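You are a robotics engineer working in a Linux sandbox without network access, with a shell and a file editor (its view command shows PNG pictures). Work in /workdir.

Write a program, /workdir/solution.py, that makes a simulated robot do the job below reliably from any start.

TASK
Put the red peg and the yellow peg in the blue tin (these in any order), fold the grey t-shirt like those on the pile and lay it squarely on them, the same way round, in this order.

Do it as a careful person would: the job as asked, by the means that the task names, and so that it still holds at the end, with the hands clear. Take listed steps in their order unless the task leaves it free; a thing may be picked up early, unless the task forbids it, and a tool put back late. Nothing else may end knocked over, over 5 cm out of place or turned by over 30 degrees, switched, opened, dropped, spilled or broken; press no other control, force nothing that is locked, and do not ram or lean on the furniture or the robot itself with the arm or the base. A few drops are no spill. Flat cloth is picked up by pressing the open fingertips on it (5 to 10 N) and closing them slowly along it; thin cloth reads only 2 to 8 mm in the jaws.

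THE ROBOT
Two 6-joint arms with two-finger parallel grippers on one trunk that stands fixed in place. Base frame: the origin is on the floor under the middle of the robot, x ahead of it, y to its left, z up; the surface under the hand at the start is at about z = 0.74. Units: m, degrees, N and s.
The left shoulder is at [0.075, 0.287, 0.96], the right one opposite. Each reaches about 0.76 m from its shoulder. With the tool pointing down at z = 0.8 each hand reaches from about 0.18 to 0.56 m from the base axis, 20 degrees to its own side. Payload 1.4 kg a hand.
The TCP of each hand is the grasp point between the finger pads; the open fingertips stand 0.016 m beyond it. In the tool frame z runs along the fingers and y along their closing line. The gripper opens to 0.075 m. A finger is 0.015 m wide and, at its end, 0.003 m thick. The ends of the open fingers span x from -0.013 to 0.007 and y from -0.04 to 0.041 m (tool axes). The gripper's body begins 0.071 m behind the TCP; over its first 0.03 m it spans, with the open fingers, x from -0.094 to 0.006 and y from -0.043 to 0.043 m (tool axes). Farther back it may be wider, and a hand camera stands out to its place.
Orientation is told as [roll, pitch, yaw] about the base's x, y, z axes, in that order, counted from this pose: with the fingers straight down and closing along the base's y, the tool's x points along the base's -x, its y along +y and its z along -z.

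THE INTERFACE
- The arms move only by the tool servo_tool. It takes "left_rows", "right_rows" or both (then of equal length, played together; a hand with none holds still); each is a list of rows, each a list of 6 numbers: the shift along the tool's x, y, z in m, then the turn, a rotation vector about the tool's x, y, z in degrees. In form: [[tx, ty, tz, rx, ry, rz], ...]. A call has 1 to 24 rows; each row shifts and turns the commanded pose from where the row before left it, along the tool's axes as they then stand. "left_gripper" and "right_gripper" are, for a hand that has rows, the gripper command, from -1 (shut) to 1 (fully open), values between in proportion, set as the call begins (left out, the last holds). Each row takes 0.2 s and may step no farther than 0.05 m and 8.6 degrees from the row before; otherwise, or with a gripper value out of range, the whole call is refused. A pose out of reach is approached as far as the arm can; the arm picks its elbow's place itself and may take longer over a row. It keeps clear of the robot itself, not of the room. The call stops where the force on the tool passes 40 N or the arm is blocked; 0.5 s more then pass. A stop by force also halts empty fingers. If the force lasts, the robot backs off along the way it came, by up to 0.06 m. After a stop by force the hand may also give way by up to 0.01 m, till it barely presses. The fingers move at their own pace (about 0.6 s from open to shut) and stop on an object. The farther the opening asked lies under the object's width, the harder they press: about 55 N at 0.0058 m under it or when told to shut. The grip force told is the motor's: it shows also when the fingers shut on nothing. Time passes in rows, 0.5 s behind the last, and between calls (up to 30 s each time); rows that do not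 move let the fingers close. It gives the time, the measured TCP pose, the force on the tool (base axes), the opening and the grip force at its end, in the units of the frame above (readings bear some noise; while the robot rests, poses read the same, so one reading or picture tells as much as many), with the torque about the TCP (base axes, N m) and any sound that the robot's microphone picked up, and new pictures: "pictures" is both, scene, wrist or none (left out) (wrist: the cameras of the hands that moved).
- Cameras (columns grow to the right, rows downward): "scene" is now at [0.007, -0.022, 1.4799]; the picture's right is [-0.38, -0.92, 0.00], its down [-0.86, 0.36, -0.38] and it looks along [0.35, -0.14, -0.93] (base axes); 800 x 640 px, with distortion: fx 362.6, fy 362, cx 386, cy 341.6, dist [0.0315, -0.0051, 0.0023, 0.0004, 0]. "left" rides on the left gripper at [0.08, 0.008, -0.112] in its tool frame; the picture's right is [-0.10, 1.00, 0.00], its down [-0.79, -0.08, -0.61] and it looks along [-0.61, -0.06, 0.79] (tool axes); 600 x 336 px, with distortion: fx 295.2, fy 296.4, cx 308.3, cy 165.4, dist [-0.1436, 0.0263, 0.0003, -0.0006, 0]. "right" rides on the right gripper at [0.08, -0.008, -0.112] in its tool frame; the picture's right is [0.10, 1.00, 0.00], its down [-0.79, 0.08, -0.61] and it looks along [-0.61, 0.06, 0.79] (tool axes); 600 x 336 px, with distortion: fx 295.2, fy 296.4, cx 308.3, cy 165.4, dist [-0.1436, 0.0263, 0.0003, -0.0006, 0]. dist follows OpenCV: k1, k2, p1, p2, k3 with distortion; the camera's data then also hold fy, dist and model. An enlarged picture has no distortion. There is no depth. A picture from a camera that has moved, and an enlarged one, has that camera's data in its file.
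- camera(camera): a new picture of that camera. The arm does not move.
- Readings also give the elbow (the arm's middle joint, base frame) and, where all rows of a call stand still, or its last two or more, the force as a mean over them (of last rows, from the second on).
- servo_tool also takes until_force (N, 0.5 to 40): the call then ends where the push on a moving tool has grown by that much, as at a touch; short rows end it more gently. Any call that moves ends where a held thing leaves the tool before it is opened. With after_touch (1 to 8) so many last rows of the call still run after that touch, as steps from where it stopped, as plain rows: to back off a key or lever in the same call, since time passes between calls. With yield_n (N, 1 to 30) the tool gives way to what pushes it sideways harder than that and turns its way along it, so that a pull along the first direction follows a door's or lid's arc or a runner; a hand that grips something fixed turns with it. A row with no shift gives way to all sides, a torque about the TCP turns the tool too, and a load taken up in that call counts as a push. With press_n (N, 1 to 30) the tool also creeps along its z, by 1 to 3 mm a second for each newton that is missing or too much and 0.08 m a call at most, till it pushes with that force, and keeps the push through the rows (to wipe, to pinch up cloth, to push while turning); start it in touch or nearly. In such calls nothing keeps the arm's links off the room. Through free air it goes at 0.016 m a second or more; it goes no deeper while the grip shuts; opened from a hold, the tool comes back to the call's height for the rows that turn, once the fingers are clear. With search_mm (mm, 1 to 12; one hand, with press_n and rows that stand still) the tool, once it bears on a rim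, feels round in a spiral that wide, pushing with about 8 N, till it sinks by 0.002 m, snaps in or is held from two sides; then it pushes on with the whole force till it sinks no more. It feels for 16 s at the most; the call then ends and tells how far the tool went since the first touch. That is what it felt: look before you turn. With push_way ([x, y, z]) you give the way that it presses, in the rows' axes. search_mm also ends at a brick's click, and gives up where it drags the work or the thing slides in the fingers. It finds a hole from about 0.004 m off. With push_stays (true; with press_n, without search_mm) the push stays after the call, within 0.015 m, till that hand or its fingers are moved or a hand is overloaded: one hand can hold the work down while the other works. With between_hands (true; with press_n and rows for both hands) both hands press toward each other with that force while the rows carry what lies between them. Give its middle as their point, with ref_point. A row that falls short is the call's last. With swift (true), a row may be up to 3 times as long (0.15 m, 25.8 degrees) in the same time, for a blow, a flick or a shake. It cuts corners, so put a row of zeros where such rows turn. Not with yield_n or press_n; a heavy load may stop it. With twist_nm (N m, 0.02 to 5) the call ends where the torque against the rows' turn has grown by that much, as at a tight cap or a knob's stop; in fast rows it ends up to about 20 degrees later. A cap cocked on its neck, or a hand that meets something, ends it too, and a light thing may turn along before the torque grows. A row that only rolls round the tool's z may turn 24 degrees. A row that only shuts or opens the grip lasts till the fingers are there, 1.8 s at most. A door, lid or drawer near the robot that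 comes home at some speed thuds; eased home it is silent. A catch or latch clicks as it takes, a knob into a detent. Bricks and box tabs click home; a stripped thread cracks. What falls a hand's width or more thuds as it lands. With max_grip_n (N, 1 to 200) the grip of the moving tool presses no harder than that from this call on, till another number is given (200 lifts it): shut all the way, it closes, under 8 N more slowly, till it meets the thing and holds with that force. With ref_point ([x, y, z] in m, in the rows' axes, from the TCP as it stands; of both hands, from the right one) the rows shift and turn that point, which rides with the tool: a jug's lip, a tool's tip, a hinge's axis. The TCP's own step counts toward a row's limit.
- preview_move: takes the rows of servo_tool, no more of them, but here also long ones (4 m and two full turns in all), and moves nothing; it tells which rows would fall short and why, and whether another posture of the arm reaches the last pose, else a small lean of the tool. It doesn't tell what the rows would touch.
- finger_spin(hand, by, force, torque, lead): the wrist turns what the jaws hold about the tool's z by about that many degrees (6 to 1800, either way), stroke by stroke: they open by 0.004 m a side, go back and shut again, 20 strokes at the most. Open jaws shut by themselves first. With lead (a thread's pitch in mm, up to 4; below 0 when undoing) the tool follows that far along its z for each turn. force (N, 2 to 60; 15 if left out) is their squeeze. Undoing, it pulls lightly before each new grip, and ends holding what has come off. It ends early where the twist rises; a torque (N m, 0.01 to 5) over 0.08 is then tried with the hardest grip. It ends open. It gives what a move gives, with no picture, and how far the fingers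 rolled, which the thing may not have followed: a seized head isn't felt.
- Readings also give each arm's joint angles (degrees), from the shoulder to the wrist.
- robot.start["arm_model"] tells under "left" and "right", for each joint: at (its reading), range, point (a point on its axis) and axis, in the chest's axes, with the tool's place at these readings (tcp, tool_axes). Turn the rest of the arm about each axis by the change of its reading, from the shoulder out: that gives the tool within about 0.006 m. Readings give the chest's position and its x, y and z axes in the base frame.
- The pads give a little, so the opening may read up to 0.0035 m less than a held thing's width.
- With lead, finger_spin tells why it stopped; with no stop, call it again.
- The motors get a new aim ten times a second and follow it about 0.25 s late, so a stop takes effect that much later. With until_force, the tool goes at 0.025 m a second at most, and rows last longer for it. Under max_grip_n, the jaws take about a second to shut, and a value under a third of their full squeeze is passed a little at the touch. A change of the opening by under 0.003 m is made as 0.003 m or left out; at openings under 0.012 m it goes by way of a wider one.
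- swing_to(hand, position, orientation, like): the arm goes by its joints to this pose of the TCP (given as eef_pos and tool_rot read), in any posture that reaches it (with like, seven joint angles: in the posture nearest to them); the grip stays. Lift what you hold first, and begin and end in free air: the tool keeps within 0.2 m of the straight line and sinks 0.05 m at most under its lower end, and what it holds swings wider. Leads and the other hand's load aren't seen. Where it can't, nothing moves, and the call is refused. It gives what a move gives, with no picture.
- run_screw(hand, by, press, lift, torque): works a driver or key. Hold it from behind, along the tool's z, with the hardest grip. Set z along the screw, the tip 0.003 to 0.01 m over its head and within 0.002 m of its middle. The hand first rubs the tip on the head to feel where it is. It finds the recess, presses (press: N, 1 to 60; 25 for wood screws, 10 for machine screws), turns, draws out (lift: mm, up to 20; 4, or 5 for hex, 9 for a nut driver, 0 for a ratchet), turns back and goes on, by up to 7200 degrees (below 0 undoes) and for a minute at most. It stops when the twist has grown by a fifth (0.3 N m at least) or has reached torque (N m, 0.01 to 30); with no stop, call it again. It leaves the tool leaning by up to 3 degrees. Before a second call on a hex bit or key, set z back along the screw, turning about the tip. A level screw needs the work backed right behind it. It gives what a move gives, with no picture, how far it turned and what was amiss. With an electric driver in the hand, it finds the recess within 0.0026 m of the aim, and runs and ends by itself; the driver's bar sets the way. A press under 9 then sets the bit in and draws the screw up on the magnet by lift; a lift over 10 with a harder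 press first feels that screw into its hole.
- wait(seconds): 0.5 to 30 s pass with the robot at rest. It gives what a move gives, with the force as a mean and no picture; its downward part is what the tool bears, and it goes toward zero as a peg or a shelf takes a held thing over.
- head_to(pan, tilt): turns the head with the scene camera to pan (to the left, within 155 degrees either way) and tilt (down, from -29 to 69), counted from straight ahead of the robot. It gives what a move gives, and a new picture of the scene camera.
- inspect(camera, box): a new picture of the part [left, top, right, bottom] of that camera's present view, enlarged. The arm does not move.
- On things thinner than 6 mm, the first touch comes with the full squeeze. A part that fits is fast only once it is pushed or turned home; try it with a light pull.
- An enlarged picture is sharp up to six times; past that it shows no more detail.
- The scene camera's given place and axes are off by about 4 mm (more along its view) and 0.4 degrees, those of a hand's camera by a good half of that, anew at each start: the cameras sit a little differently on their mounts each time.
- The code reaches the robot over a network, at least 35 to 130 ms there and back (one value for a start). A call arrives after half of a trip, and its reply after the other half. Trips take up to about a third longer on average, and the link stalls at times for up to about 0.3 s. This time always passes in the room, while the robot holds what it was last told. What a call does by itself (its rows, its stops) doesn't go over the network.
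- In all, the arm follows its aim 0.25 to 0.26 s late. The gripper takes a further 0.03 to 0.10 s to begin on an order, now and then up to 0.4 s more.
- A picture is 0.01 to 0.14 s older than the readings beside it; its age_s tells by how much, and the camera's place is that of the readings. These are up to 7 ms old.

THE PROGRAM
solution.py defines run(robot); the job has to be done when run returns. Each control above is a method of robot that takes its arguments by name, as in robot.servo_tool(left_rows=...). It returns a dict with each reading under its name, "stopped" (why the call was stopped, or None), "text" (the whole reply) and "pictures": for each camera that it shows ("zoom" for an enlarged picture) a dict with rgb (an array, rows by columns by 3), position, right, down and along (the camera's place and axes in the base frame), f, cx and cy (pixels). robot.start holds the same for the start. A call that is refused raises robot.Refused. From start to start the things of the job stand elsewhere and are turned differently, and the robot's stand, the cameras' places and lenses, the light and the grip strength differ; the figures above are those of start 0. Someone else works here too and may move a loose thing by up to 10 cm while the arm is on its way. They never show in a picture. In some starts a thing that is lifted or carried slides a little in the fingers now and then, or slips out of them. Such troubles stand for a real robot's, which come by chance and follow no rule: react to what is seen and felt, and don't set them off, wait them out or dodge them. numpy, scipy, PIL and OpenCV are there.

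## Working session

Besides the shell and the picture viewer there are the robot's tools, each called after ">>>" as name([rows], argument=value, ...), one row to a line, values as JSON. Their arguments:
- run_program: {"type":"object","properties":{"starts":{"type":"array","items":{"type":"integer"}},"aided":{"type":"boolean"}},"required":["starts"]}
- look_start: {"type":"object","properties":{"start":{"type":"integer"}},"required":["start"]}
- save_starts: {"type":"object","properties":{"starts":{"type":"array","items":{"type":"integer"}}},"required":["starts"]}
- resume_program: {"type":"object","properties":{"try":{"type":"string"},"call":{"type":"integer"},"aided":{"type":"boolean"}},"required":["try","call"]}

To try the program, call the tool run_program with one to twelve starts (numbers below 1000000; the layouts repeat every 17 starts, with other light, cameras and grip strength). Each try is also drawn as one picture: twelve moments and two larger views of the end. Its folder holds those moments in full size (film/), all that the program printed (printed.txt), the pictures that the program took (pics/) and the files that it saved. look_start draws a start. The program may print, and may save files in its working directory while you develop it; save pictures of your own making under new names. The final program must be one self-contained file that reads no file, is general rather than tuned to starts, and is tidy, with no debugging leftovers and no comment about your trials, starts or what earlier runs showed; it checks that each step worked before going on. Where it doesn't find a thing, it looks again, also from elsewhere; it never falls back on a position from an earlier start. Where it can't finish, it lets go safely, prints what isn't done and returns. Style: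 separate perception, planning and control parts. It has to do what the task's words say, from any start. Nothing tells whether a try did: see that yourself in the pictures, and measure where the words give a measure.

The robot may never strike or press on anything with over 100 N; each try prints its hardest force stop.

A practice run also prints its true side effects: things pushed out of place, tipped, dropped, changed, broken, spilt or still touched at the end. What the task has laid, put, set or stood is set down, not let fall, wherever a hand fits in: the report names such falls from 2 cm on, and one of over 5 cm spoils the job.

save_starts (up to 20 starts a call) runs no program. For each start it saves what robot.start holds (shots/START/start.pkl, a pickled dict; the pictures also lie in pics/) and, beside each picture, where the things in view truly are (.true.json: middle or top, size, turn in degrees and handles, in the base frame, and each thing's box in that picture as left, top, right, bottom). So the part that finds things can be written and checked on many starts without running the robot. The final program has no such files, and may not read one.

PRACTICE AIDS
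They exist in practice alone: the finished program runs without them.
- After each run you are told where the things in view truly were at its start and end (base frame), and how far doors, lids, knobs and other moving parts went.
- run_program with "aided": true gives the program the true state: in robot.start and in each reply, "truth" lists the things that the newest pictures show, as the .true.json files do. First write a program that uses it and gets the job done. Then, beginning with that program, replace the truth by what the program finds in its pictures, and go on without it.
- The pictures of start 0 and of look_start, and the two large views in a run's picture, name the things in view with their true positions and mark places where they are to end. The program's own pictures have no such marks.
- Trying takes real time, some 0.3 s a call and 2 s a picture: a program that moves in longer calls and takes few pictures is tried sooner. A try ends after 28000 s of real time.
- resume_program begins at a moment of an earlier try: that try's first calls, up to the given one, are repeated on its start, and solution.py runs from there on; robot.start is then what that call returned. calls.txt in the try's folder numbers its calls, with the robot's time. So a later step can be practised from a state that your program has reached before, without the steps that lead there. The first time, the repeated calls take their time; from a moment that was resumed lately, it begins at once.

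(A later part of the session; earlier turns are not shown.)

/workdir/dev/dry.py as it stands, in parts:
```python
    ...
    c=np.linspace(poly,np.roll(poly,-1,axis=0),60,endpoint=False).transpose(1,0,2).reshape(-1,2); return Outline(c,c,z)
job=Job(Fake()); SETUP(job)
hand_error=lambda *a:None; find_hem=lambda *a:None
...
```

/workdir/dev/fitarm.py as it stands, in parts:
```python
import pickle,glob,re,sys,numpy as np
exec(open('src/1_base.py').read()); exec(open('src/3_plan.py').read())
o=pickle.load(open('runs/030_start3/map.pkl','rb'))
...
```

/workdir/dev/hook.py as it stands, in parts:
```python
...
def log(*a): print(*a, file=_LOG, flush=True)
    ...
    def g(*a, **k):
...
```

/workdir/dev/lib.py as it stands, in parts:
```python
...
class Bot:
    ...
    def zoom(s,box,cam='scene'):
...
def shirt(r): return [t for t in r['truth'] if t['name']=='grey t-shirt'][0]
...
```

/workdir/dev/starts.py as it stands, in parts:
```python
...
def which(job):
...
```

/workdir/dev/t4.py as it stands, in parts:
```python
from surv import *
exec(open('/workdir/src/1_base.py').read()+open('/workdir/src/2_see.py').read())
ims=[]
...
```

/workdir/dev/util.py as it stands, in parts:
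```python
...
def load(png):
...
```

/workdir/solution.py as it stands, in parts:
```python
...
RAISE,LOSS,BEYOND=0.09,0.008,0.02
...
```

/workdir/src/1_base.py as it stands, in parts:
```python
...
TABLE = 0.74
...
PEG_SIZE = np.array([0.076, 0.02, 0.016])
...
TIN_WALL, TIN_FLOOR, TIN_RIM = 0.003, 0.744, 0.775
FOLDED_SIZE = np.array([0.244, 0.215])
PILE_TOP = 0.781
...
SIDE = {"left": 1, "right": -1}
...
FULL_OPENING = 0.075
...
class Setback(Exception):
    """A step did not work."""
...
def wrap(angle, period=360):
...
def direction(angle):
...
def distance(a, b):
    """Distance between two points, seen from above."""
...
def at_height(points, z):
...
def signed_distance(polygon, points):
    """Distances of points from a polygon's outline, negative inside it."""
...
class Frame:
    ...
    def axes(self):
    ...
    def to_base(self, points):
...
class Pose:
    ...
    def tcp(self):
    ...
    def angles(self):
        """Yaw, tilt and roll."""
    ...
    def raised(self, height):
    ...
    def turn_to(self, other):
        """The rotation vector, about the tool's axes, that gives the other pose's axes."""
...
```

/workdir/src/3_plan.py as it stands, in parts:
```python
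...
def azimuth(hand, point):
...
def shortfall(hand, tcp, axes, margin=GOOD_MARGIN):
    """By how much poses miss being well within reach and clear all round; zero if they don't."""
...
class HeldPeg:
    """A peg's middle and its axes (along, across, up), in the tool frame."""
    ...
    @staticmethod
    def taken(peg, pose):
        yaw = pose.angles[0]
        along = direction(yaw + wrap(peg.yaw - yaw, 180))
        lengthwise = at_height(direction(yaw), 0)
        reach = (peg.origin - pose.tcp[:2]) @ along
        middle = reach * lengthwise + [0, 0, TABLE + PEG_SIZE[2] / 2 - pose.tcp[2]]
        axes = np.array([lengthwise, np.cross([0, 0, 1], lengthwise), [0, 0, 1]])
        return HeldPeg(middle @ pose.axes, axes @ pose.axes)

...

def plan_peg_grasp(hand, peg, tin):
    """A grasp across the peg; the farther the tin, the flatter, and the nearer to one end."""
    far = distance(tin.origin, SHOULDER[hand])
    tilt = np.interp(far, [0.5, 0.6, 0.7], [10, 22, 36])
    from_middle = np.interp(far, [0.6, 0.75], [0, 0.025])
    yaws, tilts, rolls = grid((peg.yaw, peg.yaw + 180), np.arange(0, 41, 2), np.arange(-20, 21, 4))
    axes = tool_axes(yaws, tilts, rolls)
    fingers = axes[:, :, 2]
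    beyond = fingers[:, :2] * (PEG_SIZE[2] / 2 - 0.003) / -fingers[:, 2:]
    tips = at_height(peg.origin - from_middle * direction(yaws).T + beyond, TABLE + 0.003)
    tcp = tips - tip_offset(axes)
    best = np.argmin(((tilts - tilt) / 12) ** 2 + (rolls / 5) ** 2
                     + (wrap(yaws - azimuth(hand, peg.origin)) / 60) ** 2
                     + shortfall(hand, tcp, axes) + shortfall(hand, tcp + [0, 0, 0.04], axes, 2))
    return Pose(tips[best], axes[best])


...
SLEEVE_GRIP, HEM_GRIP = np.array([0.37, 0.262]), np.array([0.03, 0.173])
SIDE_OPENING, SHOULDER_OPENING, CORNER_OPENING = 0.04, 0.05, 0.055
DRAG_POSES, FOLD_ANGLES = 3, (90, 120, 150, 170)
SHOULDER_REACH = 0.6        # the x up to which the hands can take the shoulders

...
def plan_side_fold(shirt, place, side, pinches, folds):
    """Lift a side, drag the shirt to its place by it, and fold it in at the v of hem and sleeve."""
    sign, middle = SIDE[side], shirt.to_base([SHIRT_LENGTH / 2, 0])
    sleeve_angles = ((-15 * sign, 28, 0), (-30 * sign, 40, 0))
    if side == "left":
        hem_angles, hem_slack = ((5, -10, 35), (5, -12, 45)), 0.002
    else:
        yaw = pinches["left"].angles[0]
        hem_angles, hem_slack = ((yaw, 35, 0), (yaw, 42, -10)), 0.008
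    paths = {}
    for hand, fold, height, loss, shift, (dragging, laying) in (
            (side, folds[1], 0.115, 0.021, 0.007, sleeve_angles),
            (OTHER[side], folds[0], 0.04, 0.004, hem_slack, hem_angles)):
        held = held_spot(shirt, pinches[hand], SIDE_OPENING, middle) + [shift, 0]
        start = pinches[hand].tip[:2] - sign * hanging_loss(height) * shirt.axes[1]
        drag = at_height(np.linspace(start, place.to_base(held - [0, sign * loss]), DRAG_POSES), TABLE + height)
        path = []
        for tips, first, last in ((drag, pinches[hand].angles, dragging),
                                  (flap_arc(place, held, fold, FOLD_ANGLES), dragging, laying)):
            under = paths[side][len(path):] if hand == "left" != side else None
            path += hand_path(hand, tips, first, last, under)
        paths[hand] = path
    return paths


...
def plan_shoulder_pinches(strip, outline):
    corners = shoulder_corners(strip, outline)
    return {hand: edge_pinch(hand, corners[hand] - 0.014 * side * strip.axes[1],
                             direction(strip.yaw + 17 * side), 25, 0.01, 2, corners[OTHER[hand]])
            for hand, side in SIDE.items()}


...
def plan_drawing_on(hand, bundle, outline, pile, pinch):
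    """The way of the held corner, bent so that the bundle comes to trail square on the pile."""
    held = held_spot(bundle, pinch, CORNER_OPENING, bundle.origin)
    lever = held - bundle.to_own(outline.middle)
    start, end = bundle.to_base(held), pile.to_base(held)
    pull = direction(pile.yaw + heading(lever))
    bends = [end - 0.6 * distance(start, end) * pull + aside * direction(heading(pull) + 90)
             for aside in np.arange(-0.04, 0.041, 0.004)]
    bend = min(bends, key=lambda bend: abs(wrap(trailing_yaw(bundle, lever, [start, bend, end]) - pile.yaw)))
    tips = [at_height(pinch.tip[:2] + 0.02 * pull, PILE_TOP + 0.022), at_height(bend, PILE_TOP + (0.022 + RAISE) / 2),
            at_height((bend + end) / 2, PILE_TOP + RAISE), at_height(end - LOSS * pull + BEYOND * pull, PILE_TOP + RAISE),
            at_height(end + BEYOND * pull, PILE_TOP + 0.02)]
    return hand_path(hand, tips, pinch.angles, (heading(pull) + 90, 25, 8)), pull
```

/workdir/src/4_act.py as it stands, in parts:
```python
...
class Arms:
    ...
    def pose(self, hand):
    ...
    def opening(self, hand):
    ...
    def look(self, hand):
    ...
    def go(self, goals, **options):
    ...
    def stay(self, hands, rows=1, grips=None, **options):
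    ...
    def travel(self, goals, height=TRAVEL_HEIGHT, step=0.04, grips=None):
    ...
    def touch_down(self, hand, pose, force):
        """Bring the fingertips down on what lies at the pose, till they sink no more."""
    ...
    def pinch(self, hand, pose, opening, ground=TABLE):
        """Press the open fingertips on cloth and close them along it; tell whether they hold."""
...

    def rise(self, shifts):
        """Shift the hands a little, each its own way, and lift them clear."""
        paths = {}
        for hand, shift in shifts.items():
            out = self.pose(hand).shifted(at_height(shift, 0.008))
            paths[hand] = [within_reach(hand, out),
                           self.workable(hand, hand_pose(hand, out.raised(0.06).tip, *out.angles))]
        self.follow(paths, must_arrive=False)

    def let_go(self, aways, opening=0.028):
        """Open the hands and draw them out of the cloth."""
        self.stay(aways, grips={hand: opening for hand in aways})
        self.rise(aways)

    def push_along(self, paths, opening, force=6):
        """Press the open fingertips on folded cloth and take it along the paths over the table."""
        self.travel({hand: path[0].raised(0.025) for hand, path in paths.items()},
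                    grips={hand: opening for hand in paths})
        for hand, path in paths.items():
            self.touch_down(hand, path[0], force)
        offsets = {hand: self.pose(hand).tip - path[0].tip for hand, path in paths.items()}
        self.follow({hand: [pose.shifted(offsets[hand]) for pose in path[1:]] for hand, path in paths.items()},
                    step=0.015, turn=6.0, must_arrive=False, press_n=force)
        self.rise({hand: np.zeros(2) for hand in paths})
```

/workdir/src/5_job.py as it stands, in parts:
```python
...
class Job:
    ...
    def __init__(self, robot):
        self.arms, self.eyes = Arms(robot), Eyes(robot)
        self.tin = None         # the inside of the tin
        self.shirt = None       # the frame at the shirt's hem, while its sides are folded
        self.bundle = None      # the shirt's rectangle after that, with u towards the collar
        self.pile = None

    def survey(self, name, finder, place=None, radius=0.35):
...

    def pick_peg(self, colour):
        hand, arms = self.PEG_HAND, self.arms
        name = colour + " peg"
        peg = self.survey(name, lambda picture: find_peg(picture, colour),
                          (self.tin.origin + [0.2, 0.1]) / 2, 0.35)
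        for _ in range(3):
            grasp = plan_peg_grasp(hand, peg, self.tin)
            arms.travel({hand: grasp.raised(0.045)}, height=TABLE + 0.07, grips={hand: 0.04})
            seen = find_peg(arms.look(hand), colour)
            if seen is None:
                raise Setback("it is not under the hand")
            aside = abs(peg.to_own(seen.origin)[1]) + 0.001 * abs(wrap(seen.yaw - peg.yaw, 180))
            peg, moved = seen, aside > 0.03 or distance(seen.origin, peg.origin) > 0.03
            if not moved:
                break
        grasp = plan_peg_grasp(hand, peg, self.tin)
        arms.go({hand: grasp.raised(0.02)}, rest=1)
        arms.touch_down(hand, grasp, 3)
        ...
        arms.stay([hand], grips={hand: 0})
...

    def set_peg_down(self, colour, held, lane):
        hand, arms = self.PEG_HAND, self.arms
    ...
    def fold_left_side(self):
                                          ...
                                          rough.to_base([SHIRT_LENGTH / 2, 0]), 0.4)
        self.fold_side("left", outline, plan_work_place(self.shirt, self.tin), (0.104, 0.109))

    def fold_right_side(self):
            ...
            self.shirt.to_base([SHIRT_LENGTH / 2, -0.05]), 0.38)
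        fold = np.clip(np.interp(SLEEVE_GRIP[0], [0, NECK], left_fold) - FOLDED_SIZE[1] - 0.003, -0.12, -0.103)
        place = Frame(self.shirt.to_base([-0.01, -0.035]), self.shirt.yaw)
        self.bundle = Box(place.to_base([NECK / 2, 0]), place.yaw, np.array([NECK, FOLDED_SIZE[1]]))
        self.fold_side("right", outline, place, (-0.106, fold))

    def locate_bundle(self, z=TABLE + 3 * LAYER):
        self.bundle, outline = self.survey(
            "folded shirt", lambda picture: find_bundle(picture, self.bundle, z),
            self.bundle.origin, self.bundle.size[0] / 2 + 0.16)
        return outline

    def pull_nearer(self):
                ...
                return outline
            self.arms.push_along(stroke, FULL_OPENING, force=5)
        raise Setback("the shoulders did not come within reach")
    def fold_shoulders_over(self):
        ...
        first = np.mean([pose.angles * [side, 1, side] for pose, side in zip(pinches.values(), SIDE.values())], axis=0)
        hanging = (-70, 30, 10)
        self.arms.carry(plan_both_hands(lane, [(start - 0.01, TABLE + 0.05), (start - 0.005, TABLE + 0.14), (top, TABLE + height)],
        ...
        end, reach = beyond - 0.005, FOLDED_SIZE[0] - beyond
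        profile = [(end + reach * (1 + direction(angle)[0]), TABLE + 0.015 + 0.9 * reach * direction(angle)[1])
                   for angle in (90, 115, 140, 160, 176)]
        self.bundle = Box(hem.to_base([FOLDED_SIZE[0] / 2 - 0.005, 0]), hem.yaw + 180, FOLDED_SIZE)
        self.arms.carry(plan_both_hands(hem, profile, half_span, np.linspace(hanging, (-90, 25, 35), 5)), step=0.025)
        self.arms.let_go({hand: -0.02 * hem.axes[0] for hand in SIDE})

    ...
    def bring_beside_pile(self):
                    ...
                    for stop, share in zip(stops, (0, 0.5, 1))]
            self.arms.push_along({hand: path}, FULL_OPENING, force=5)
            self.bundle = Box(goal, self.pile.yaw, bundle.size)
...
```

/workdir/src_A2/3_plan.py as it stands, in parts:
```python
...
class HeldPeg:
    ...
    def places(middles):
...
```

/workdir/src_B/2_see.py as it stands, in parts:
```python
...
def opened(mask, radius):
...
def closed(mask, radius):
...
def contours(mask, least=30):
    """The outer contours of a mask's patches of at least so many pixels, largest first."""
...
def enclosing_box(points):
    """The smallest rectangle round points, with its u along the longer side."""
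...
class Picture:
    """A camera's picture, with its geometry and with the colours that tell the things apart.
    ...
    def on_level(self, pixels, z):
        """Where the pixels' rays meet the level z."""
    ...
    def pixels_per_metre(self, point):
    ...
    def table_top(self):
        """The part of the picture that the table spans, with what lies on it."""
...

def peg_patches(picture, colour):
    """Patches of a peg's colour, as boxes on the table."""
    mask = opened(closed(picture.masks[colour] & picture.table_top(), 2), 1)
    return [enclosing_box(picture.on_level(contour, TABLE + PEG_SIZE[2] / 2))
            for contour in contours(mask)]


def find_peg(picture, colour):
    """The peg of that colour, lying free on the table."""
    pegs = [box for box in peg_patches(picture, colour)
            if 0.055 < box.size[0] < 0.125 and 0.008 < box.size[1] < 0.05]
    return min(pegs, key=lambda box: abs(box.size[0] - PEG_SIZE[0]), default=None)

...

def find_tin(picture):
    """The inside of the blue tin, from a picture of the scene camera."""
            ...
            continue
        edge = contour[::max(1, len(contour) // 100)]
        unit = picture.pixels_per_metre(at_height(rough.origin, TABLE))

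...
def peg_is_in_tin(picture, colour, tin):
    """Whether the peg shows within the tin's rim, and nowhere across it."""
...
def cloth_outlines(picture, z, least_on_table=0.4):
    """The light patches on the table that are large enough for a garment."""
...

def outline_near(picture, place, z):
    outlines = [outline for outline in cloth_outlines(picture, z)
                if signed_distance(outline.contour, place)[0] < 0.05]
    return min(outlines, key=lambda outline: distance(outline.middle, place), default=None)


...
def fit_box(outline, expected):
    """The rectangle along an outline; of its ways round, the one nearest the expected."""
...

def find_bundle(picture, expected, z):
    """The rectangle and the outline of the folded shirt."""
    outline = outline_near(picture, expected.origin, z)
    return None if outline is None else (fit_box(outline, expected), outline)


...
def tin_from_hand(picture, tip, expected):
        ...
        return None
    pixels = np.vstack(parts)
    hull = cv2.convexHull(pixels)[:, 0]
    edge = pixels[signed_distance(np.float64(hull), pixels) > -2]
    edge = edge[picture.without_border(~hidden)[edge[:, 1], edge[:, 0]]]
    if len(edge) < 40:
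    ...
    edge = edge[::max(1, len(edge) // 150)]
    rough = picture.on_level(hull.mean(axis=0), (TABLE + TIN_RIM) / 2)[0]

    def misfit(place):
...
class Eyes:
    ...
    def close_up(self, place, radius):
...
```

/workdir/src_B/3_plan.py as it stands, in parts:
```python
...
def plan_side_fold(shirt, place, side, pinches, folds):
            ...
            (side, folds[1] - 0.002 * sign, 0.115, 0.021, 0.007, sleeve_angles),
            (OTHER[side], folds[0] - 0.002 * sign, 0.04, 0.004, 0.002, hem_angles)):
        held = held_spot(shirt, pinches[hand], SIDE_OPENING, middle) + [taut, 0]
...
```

View /workdir/tmp/a.png

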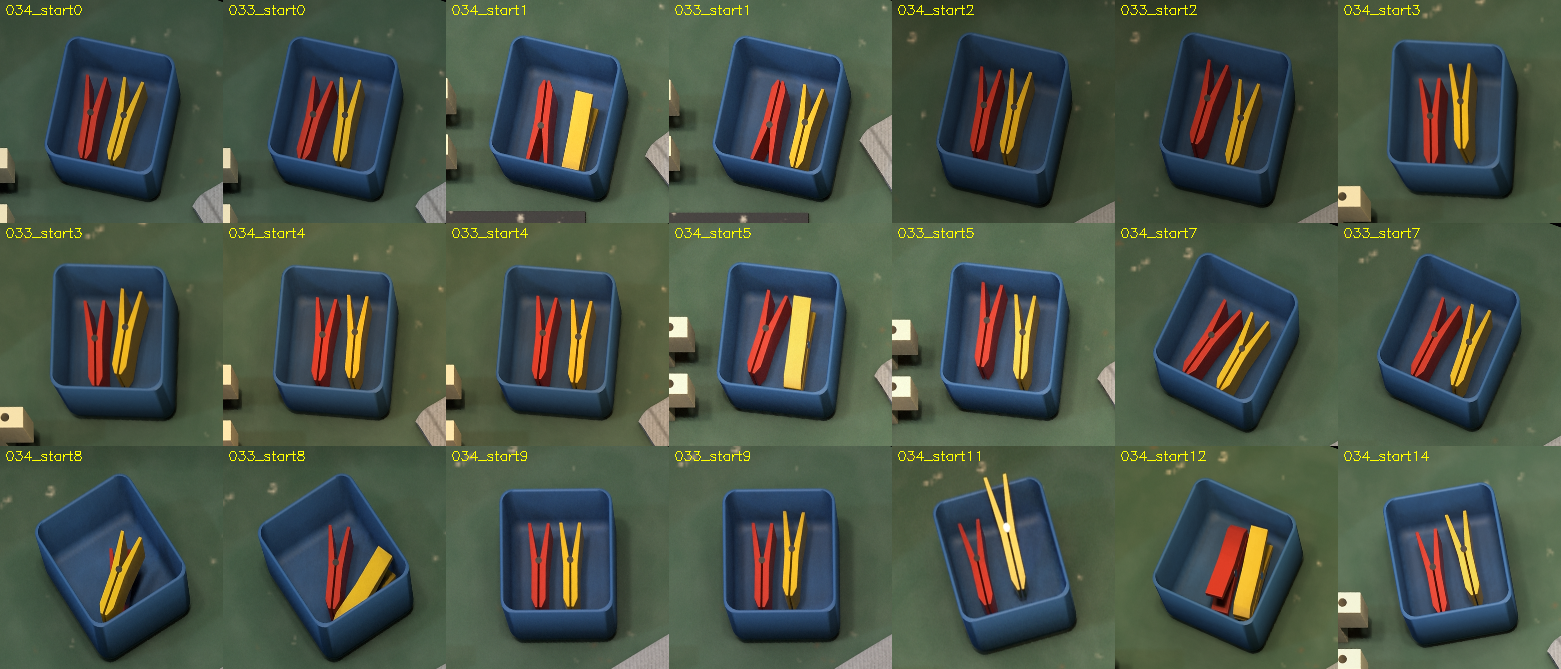

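```bash
cd /workdir && cp -r src src_B2 && python - <<'E'
import re
def sub(f,a,b,n=1):
    s=open(f).read(); assert s.count(a)>=1,(f,a); open(f,'w').write(s.replace(a,b) if n==0 else s.replace(a,b,n))
P='src/3_plan.py'; J='src/5_job.py'; S='src/2_see.py'; A='src/4_act.py'
# corner drag
sub(P,'''    start, end = bundle.to_base(held), pile.to_base(held)
''','''    start, end = bundle.to_base(held), pile.to_base(held - [(pile.size[0] - bundle.size[0]) / 4, 0])
''')
sub(P,'''    tips = [at_height(pinch.tip[:2] + 0.02 * pull, PILE_TOP + 0.022), at_height(bend, PILE_TOP + (0.022 + RAISE) / 2),
            at_height((bend + end) / 2, PILE_TOP + RAISE), at_height(end - LOSS * pull + BEYOND * pull, PILE_TOP + RAISE),
            at_height(end + BEYOND * pull, PILE_TOP + 0.02)]
''','''    tips = [at_height(place, PILE_TOP + height) for place, height in (
        (pinch.tip[:2] + 0.02 * pull, 0.022), (bend, 0.054), ((bend + end) / 2, 0.085),
        (end - 0.01 * pull, 0.085), (end + 0.006 * pull, 0.02))]
''')
# widths
sub(J,'(0.104, 0.109))','(0.1, 0.106))')
sub(J,'- FOLDED_SIZE[1] - 0.003, -0.12, -0.103)','- STRIP_WIDTH, -0.115, -0.1)')
sub(J,'(-0.106, fold))','(-0.098, fold))')
sub(P,'''        hem_angles, hem_slack = ((5, -10, 35), (5, -12, 45)), 0.002''','''        hem_angles = ((5, -10, 35), (5, -12, 45))''')
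sub(P,'''        hem_angles, hem_slack = ((yaw, 35, 0), (yaw, 42, -10)), 0.008''','''        hem_angles = ((yaw, 35, 0), (yaw, 42, -10))''')
sub(P,'0.04, 0.004, hem_slack, hem_angles','0.04, 0.004, 0.002, hem_angles')
sub(P,'SHOULDER_REACH = 0.6 ','STRIP_WIDTH = 0.211\nSHOULDER_REACH = 0.6 ')
# shoulders
sub(P,'0.04, 0.05, 0.055','0.04, 0.036, 0.055')
sub(P,'25, 0.01, 2, corners','25, 0.002, 2, corners')
sub(J,'''        profile = [(end + reach * (1 + direction(angle)[0]), TABLE + 0.015 + 0.9 * reach * direction(angle)[1])
                   for angle in (90, 115, 140, 160, 176)]
''','''        profile = [(end + reach * ahead, TABLE + 0.015 + reach * up)
                   for ahead, up in ((1, 0.9), (0.65, 0.68), (0.35, 0.42), (0.12, 0.18), (0, 0.02))]
''')
sub(J,'hanging = (-70, 30, 10)','hanging = (-70, 30, V["hang"])')
sub(J,'(-90, 25, 35), 5)','(-90, 25, V["lay"]), 5)')
sub(J,'self.arms.let_go({hand: -0.02 * hem.axes[0] for hand in SIDE})','self.arms.let_go({hand: -V["away"] * hem.axes[0] for hand in SIDE}, V["open"], V["up"])')
sub(A,'def rise(self, shifts):','def rise(self, shifts, up=0.008):')
sub(A,'at_height(shift, 0.008)','at_height(shift, up)')
sub(A,'def let_go(self, aways, opening=0.028):','def let_go(self, aways, opening=0.028, up=0.008):')
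sub(A,'self.rise(aways)','self.rise(aways, up)')
# slides
sub(A,'def push_along(self, paths, opening, force=6):','def push_along(self, paths, opening, force=6, step=0.015):')
sub(A,'step=0.015, turn=6.0, must_arrive','step=step, turn=6.0, must_arrive')
sub(J,'self.arms.push_along({hand: path}, FULL_OPENING, force=5)','self.arms.push_along({hand: path}, FULL_OPENING, force=7, step=0.009)')
sub(J,'self.arms.push_along(stroke, FULL_OPENING, force=5)','self.arms.push_along(stroke, FULL_OPENING, force=6, step=0.009)')
# bundle search
sub(S,'''def outline_near(picture, place, z):
    outlines = [outline for outline in cloth_outlines(picture, z)
                if signed_distance(outline.contour, place)[0] < 0.05]
    return min(outlines, key=lambda outline: distance(outline.middle, place), default=None)
''','''def outline_near(picture, places, z):
    """The patch of cloth that lies nearest to one of these places."""
    def gap(outline):
        return np.linalg.norm(outline.middle - np.reshape(places, (-1, 2)), axis=1).min()

    outlines = [outline for outline in cloth_outlines(picture, z)
                if signed_distance(outline.contour, places).min() < 0.05]
    return min(outlines, key=gap, default=None)
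''')
sub(S,'''def find_bundle(picture, expected, z):
    """The rectangle and the outline of the folded shirt."""
    outline = outline_near(picture, expected.origin, z)
    return None if outline is None else (fit_box(outline, expected), outline)
''','''def find_bundle(picture, before, expected, z):
    """The rectangle and the outline of the folded shirt, between where it was and where it was sent."""
    outline = outline_near(picture, np.linspace(before.origin, expected.origin, 5), z)
    if outline is None or len(outline.edge) < 0.7 * len(outline.contour):
        return None
    return fit_box(outline, expected), outline
''')
sub(J,'''        self.bundle, outline = self.survey(
            "folded shirt", lambda picture: find_bundle(picture, self.bundle, z),
            self.bundle.origin, self.bundle.size[0] / 2 + 0.16)
        return outline
''','''        before = self.last_seen or self.bundle
        self.bundle, outline = self.survey(
            "folded shirt", lambda picture: find_bundle(picture, before, self.bundle, z),
            self.bundle.origin, self.bundle.size[0] / 2 + 0.16)
        self.last_seen = self.bundle
        return outline
''')
sub(J,'''        self.pile = None
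''','''        self.last_seen = None   # that rectangle before it was last moved
        self.pile = None
''')
# tin with a peg across its outline
sub(S,'''def find_tin(picture):''','''def convex_part(pixels):
    """Those of a patch's border pixels that lie on its convex hull."""
    hull = np.float64(cv2.convexHull(pixels)[:, 0])
    return pixels[signed_distance(hull, pixels) > -2]


def find_tin(picture):''')
sub(S,'''        edge = contour[::max(1, len(contour) // 100)]
        unit = picture.pixels_per_metre(at_height(rough''','''        edge = convex_part(contour)
        edge = edge[::max(1, len(edge) // 100)]
        unit = picture.pixels_per_metre(at_height(rough''')
sub(S,'''    pixels = np.vstack(parts)
    hull = cv2.convexHull(pixels)[:, 0]
    edge = pixels[signed_distance(np.float64(hull), pixels) > -2]
    edge = edge[picture''','''    edge = convex_part(np.vstack(parts))
    rough = picture.on_level((edge.min(axis=0) + edge.max(axis=0)) / 2, (TABLE + TIN_RIM) / 2)[0]
    edge = edge[picture''')
sub(S,'''    rough = picture.on_level(hull.mean(axis=0), (TABLE + TIN_RIM) / 2)[0]
''','')
# pegs: on the table or across the rim
sub(S,'''def peg_patches(picture, colour):
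    """Patches of a peg's colour, as boxes on the table."""
    mask = opened(closed(picture.masks[colour] & picture.table_top(), 2), 1)
    return [enclosing_box(picture.on_level(contour, TABLE + PEG_SIZE[2] / 2))
            for contour in contours(mask)]


def find_peg(picture, colour):
    """The peg of that colour, lying free on the table."""
    pegs = [box for box in peg_patches(picture, colour)
            if 0.055 < box.size[0] < 0.125 and 0.008 < box.size[1] < 0.05]
''','''def find_peg(picture, colour, ground=TABLE):
    """The peg of that colour, taken to lie at that height."""
    mask = opened(closed(picture.masks[colour] & picture.table_top(), 2), 1)
    boxes = [enclosing_box(picture.on_level(contour, ground + PEG_SIZE[2] / 2)) for contour in contours(mask)]
    pegs = [box for box in boxes if 0.055 < box.size[0] < 0.125 and 0.008 < box.size[1] < 0.05]
''')
sub(P,'def taken(peg, pose):','def taken(peg, ground, pose):')
sub(P,'[0, 0, TABLE + PEG_SIZE[2] / 2 - pose.tcp[2]]','[0, 0, ground + PEG_SIZE[2] / 2 - pose.tcp[2]]')
sub(P,'''def plan_peg_grasp(hand, peg, tin):
    """A grasp across the peg; the farther the tin, the flatter, and the nearer to one end."""''','''def plan_peg_grasp(hand, peg, ground, tin, yaw=None):
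    """A grasp across the peg; the farther the tin, the flatter, and the nearer to one end.

    With yaw, the hand keeps to that way round if it can.
    """''')
sub(P,'np.arange(0, 41, 2), np.arange(-20, 21, 4))','np.arange(0, 61, 2), np.arange(-20, 21, 4))')
sub(P,'+ beyond, TABLE + 0.003)','+ beyond, ground + 0.003)')
sub(P,'''    best = np.argmin(((tilts - tilt) / 12) ** 2 + (rolls / 5) ** 2
                     + (wrap(yaws - azimuth(hand, peg.origin)) / 60) ** 2
''','''    wanted = azimuth(hand, peg.origin) if yaw is None else yaw
    best = np.argmin(((tilts - tilt) / 12) ** 2 + (rolls / 5) ** 2 + (wrap(yaws - wanted) / 60) ** 2
''')
s=open(J).read(); a=s.index('    def pick_peg'); b=s.index('    def set_peg_down')
s=s[:a]+'''    def locate_peg(self, colour):
        """The peg and the height at which it lies: on the table, or with an end on the tin's rim."""
        name = colour + " peg"
        peg = self.survey(name, lambda picture: find_peg(picture, colour), (self.tin.origin + [0.2, 0.1]) / 2)
        if signed_distance(self.tin.polygon, peg.origin)[0] > 0.025:
            return peg, TABLE
        ground = TIN_RIM - 0.012
        return self.survey(name, lambda picture: find_peg(picture, colour, ground), self.tin.origin, 0.15), ground

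    def pick_peg(self, colour):
        hand, arms = self.PEG_HAND, self.arms
        peg, ground = self.locate_peg(colour)
        grasp = plan_peg_grasp(hand, peg, ground, self.tin)
        for _ in range(3):
            arms.travel({hand: grasp.raised(0.045)}, height=ground + 0.07, grips={hand: 0.04})
            peg = find_peg(arms.look(hand), colour, ground)
            if peg is None:
                raise Setback("it is not under the hand")
            aimed, grasp = grasp, plan_peg_grasp(hand, peg, ground, self.tin, grasp.angles[0])
            if distance(grasp.tip, aimed.tip) < 0.025 and np.linalg.norm(aimed.turn_to(grasp)) < 25:
                break
        arms.go({hand: grasp.raised(0.02)}, rest=1)
        if ground == TABLE:
            arms.touch_down(hand, grasp, 3)
            if arms.pose(hand).tip[2] > TABLE + 0.02:
                raise Setback("a finger came down on something")
            arms.error[hand][2] += TABLE - arms.pose(hand).tip[2]
            grasp = arms.pose(hand).raised(0.004)
        arms.go({hand: grasp})
        arms.stay([hand], grips={hand: 0})
        if arms.opening(hand) < 0.005:
            raise Setback("the fingers missed it")
        return HeldPeg.taken(peg, ground, arms.pose(hand))

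'''+s[b:]
open(J,'w').write(s)
E
cat > dev/cfg.py <<'E'
TRACE="find_flat_shirt find_half_folded_shirt find_bundle find_pile find_hem plan_work_place tin_from_hand peg_in_hand"
WATCH=("grey t-shirt","folded grey t-shirt")
STEPS=range(8)
VS=[dict(hang=10,lay=35,away=0.02,open=0.028,up=0.008),dict(hang=5,lay=10,away=0.045,open=0.024,up=0.002),dict(hang=40,lay=48,away=0.03,open=0.028,up=0.008)]
V={}
def SETUP(job):
    s=which(job); k={0:0,4:0,5:0,7:0, 17:1,21:1,22:1,25:1, 34:2,38:2,39:2,36:2}.get(s,0); V.update(VS[k]); log("variant",k)
def FINISH(job): job.eyes.close_up(job.bundle.origin,0.28)
E
sed -i 's/^job=Job(Fake()); SETUP(job)/log=print; job=Job(Fake()); SETUP(job)/' dev/dry.py
sh dev/mk.sh && python dev/dry.py 34 -0.13 0.234 '[4,7]' | cut -c1-330
python - <<'E'
import sys; sys.path.insert(0,'/workdir/dev')
from util import *
for f in ('1_base','2_see','3_plan'): exec(open(f'/workdir/src/{f}.py').read())
fs=sorted(glob.glob('/workdir/runs/034_start11/pics/*zoom.png'))
for f in fs[-3:]:
    p=Picture(load(f)); t=find_tin(p); print(f,t, t and peg_is_in_tin(p,'yellow',t), find_peg(p,'yellow'), find_peg(p,'yellow',0.763))
    if t:
        pg=find_peg(p,'yellow',0.763); 
        if pg: g=plan_peg_grasp('left',pg,0.763,t); print(g.tip,g.angles,shortfall('left',g.tcp,g.axes), signed_distance(t.polygon,find_peg(p,'yellow').origin))
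E
```

```text
variant 2
== fold its shoulders over
/workdir/runs/034_start11/pics/032_zoom.png Box(origin=array([0.73479418, 0.19430902]), yaw=np.float64(15.462409939537324), size=array([0.104, 0.094])) False None None
/workdir/runs/034_start11/pics/033_zoom.png Box(origin=array([0.73633109, 0.19498433]), yaw=np.float64(15.228955570317652), size=array([0.104, 0.094])) False Box(origin=array([0.47000818, 0.12492467]), yaw=66.69776153564453, size=array([0.08158365, 0.02560666])) Box(origin=array([0.45582654, 0.12033699]), yaw=66.69778442382812, size=array([0.07904143, 0.02480872]))
[0.46005928 0.13016425 0.766     ] [-113.30221558   34.            0.        ] 0.0 [0.22337374]
/workdir/runs/034_start11/pics/056_zoom.png Box(origin=array([0.73555383, 0.19470054]), yaw=np.float64(15.432247161935337), size=array([0.104, 0.094])) False Box(origin=array([0.77809436, 0.1933298 ]), yaw=16.367767333984375, size=array([0.10729124, 0.02236019])) Box(origin=array([0.75430927, 0.18661053]), yaw=16.367765426635742, size=array([0.10394788, 0.02166343]))
[0.74821142 0.18416791 0.766     ] [16.36776543 56.         -4.        ] 0.1915117716854846 [-0.01135799]Traceback (most recent call last):
  File "/workdir/dev/dry.py", line 53, in <module>
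    if i>=2 and i in eval(sys.argv[4] if len(sys.argv)>4 else 'range(20)'): print('==',n); st()
                                                                                           ~~^^
  File "<string>", line 170, in fold_shoulders_over
  File "<string>", line 161, in pull_nearer
  File "<string>", line 154, in locate_bundle
AttributeError: 'NoneType' object has no attribute 'origin'
```

```bash
cd /workdir && python dev/dry.py 34 -0.13 0.234 | sed -n '/shoulders/,$p' | cut -c1-260
```

```text
== fold its shoulders over
   r [ 0.34 -0.04  0.75](0, -10, 0)
   r [ 0.24 -0.04  0.75](0, -10, 0)
   r [ 0.24 -0.04  0.76](0, -10, 0) [ 0.24 -0.04  0.82](0, -10, 0)
   l [0.59 0.05 0.75](-68, 33, -2)
   r [ 0.59 -0.13  0.75](73, 29, 2)
   l [0.58 0.05 0.79](-70, 31, 12) [0.59 0.05 0.88](-70, 30, 26) [0.6  0.05 0.96](-75, 30, 40)
   r [ 0.58 -0.13  0.79](70, 31, -12) [ 0.59 -0.13  0.88](70, 30, -26) [ 0.6  -0.13  0.96](75, 30, -40)
   l [0.53 0.05 0.93](-75, 30, 40) [0.46 0.05 0.89](-75, 33, 42) [0.4  0.05 0.84](-80, 27, 44) [0.35 0.05 0.79](-85, 26, 46) [0.33 0.05 0.76](-90, 25, 48)
   r [ 0.53 -0.13  0.93](75, 30, -40) [ 0.46 -0.13  0.89](75, 33, -42) [ 0.4  -0.13  0.84](80, 27, -44) [ 0.35 -0.13  0.79](85, 26, -46) [ 0.33 -0.13  0.76](90, 25, -48)
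   l [0.3  0.05 0.77](-90, 25, 48) [0.3  0.05 0.83](-90, 25, 48)
   r [ 0.3  -0.13  0.77](90, 25, -48)!5 [ 0.3  -0.13  0.83](90, 23, -48)
== turn it round
   l [0.48 0.03 0.76](-76, 10, 0)
   r [ 0.33 -0.11  0.76](-20, 10, 0)
   l [0.46 0.05 0.76](-55, 10, 0) [0.43 0.06 0.76](-34, 10, 0) [0.39 0.05 0.76](-12, 10, 0) [0.36 0.03 0.76](9, 10, 0)
   r [ 0.37 -0.14  0.76](1, 10, 0) [ 0.41 -0.16  0.76](22, 10, 0) [ 0.46 -0.16  0.76](44, 10, 0) [ 0.5  -0.15  0.76](65, 10, 0)
   l [0.36 0.03 0.76](9, 10, 0) [0.36 0.03 0.82](9, 10, 0)
   r [ 0.5  -0.15  0.76](65, 10, 0) [ 0.5  -0.15  0.82](65, 10, 0)
   l [0.51 0.01 0.76](-76, 12, 4)
   r [ 0.35 -0.13  0.76](-22, 10, 0)
   l [0.48 0.04 0.76](-55, 10, 0) [0.44 0.05 0.76](-34, 10, 0) [0.4  0.05 0.76](-13, 10, 0) [0.36 0.03 0.76](9, 10, 0)
   r [ 0.38 -0.16  0.76](-1, 10, 0) [ 0.42 -0.17  0.76](21, 10, 0) [ 0.46 -0.17  0.76](42, 10, 0) [ 0.5  -0.15  0.76](63, 10, 0)
   l [0.36 0.03 0.76](9, 10, 0) [0.36 0.03 0.82](9, 10, 0)
   r [ 0.5  -0.15  0.76](63, 10, 0) [ 0.5  -0.15  0.82](63, 10, 0)
== bring it beside the pile
   r [ 0.43 -0.06  0.76](-2, 26, 0)
   r [ 0.61 -0.15  0.76](-2, 26, 0) [ 0.65 -0.33  0.76](-2, 28, 0)
   r [ 0.65 -0.33  0.77](-2, 28, 0) [ 0.65 -0.33  0.83](-2, 30, 0)
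== lay it on the pile
   r [ 0.52 -0.4   0.75](-59, 10, 7)
   r [ 0.5  -0.41  0.8 ](-59, 13, 7) [ 0.43 -0.46  0.84](-59, 16, 7) [ 0.34 -0.51  0.87](-59, 19, 8) [ 0.26 -0.56  0.87](-59, 22, 8) [ 0.25 -0.57  0.8 ](-59, 23, 8)
   r [ 0.23 -0.58  0.81](-59, 23, 8) [ 0.23 -0.58  0.87](-59, 23, 8)
```

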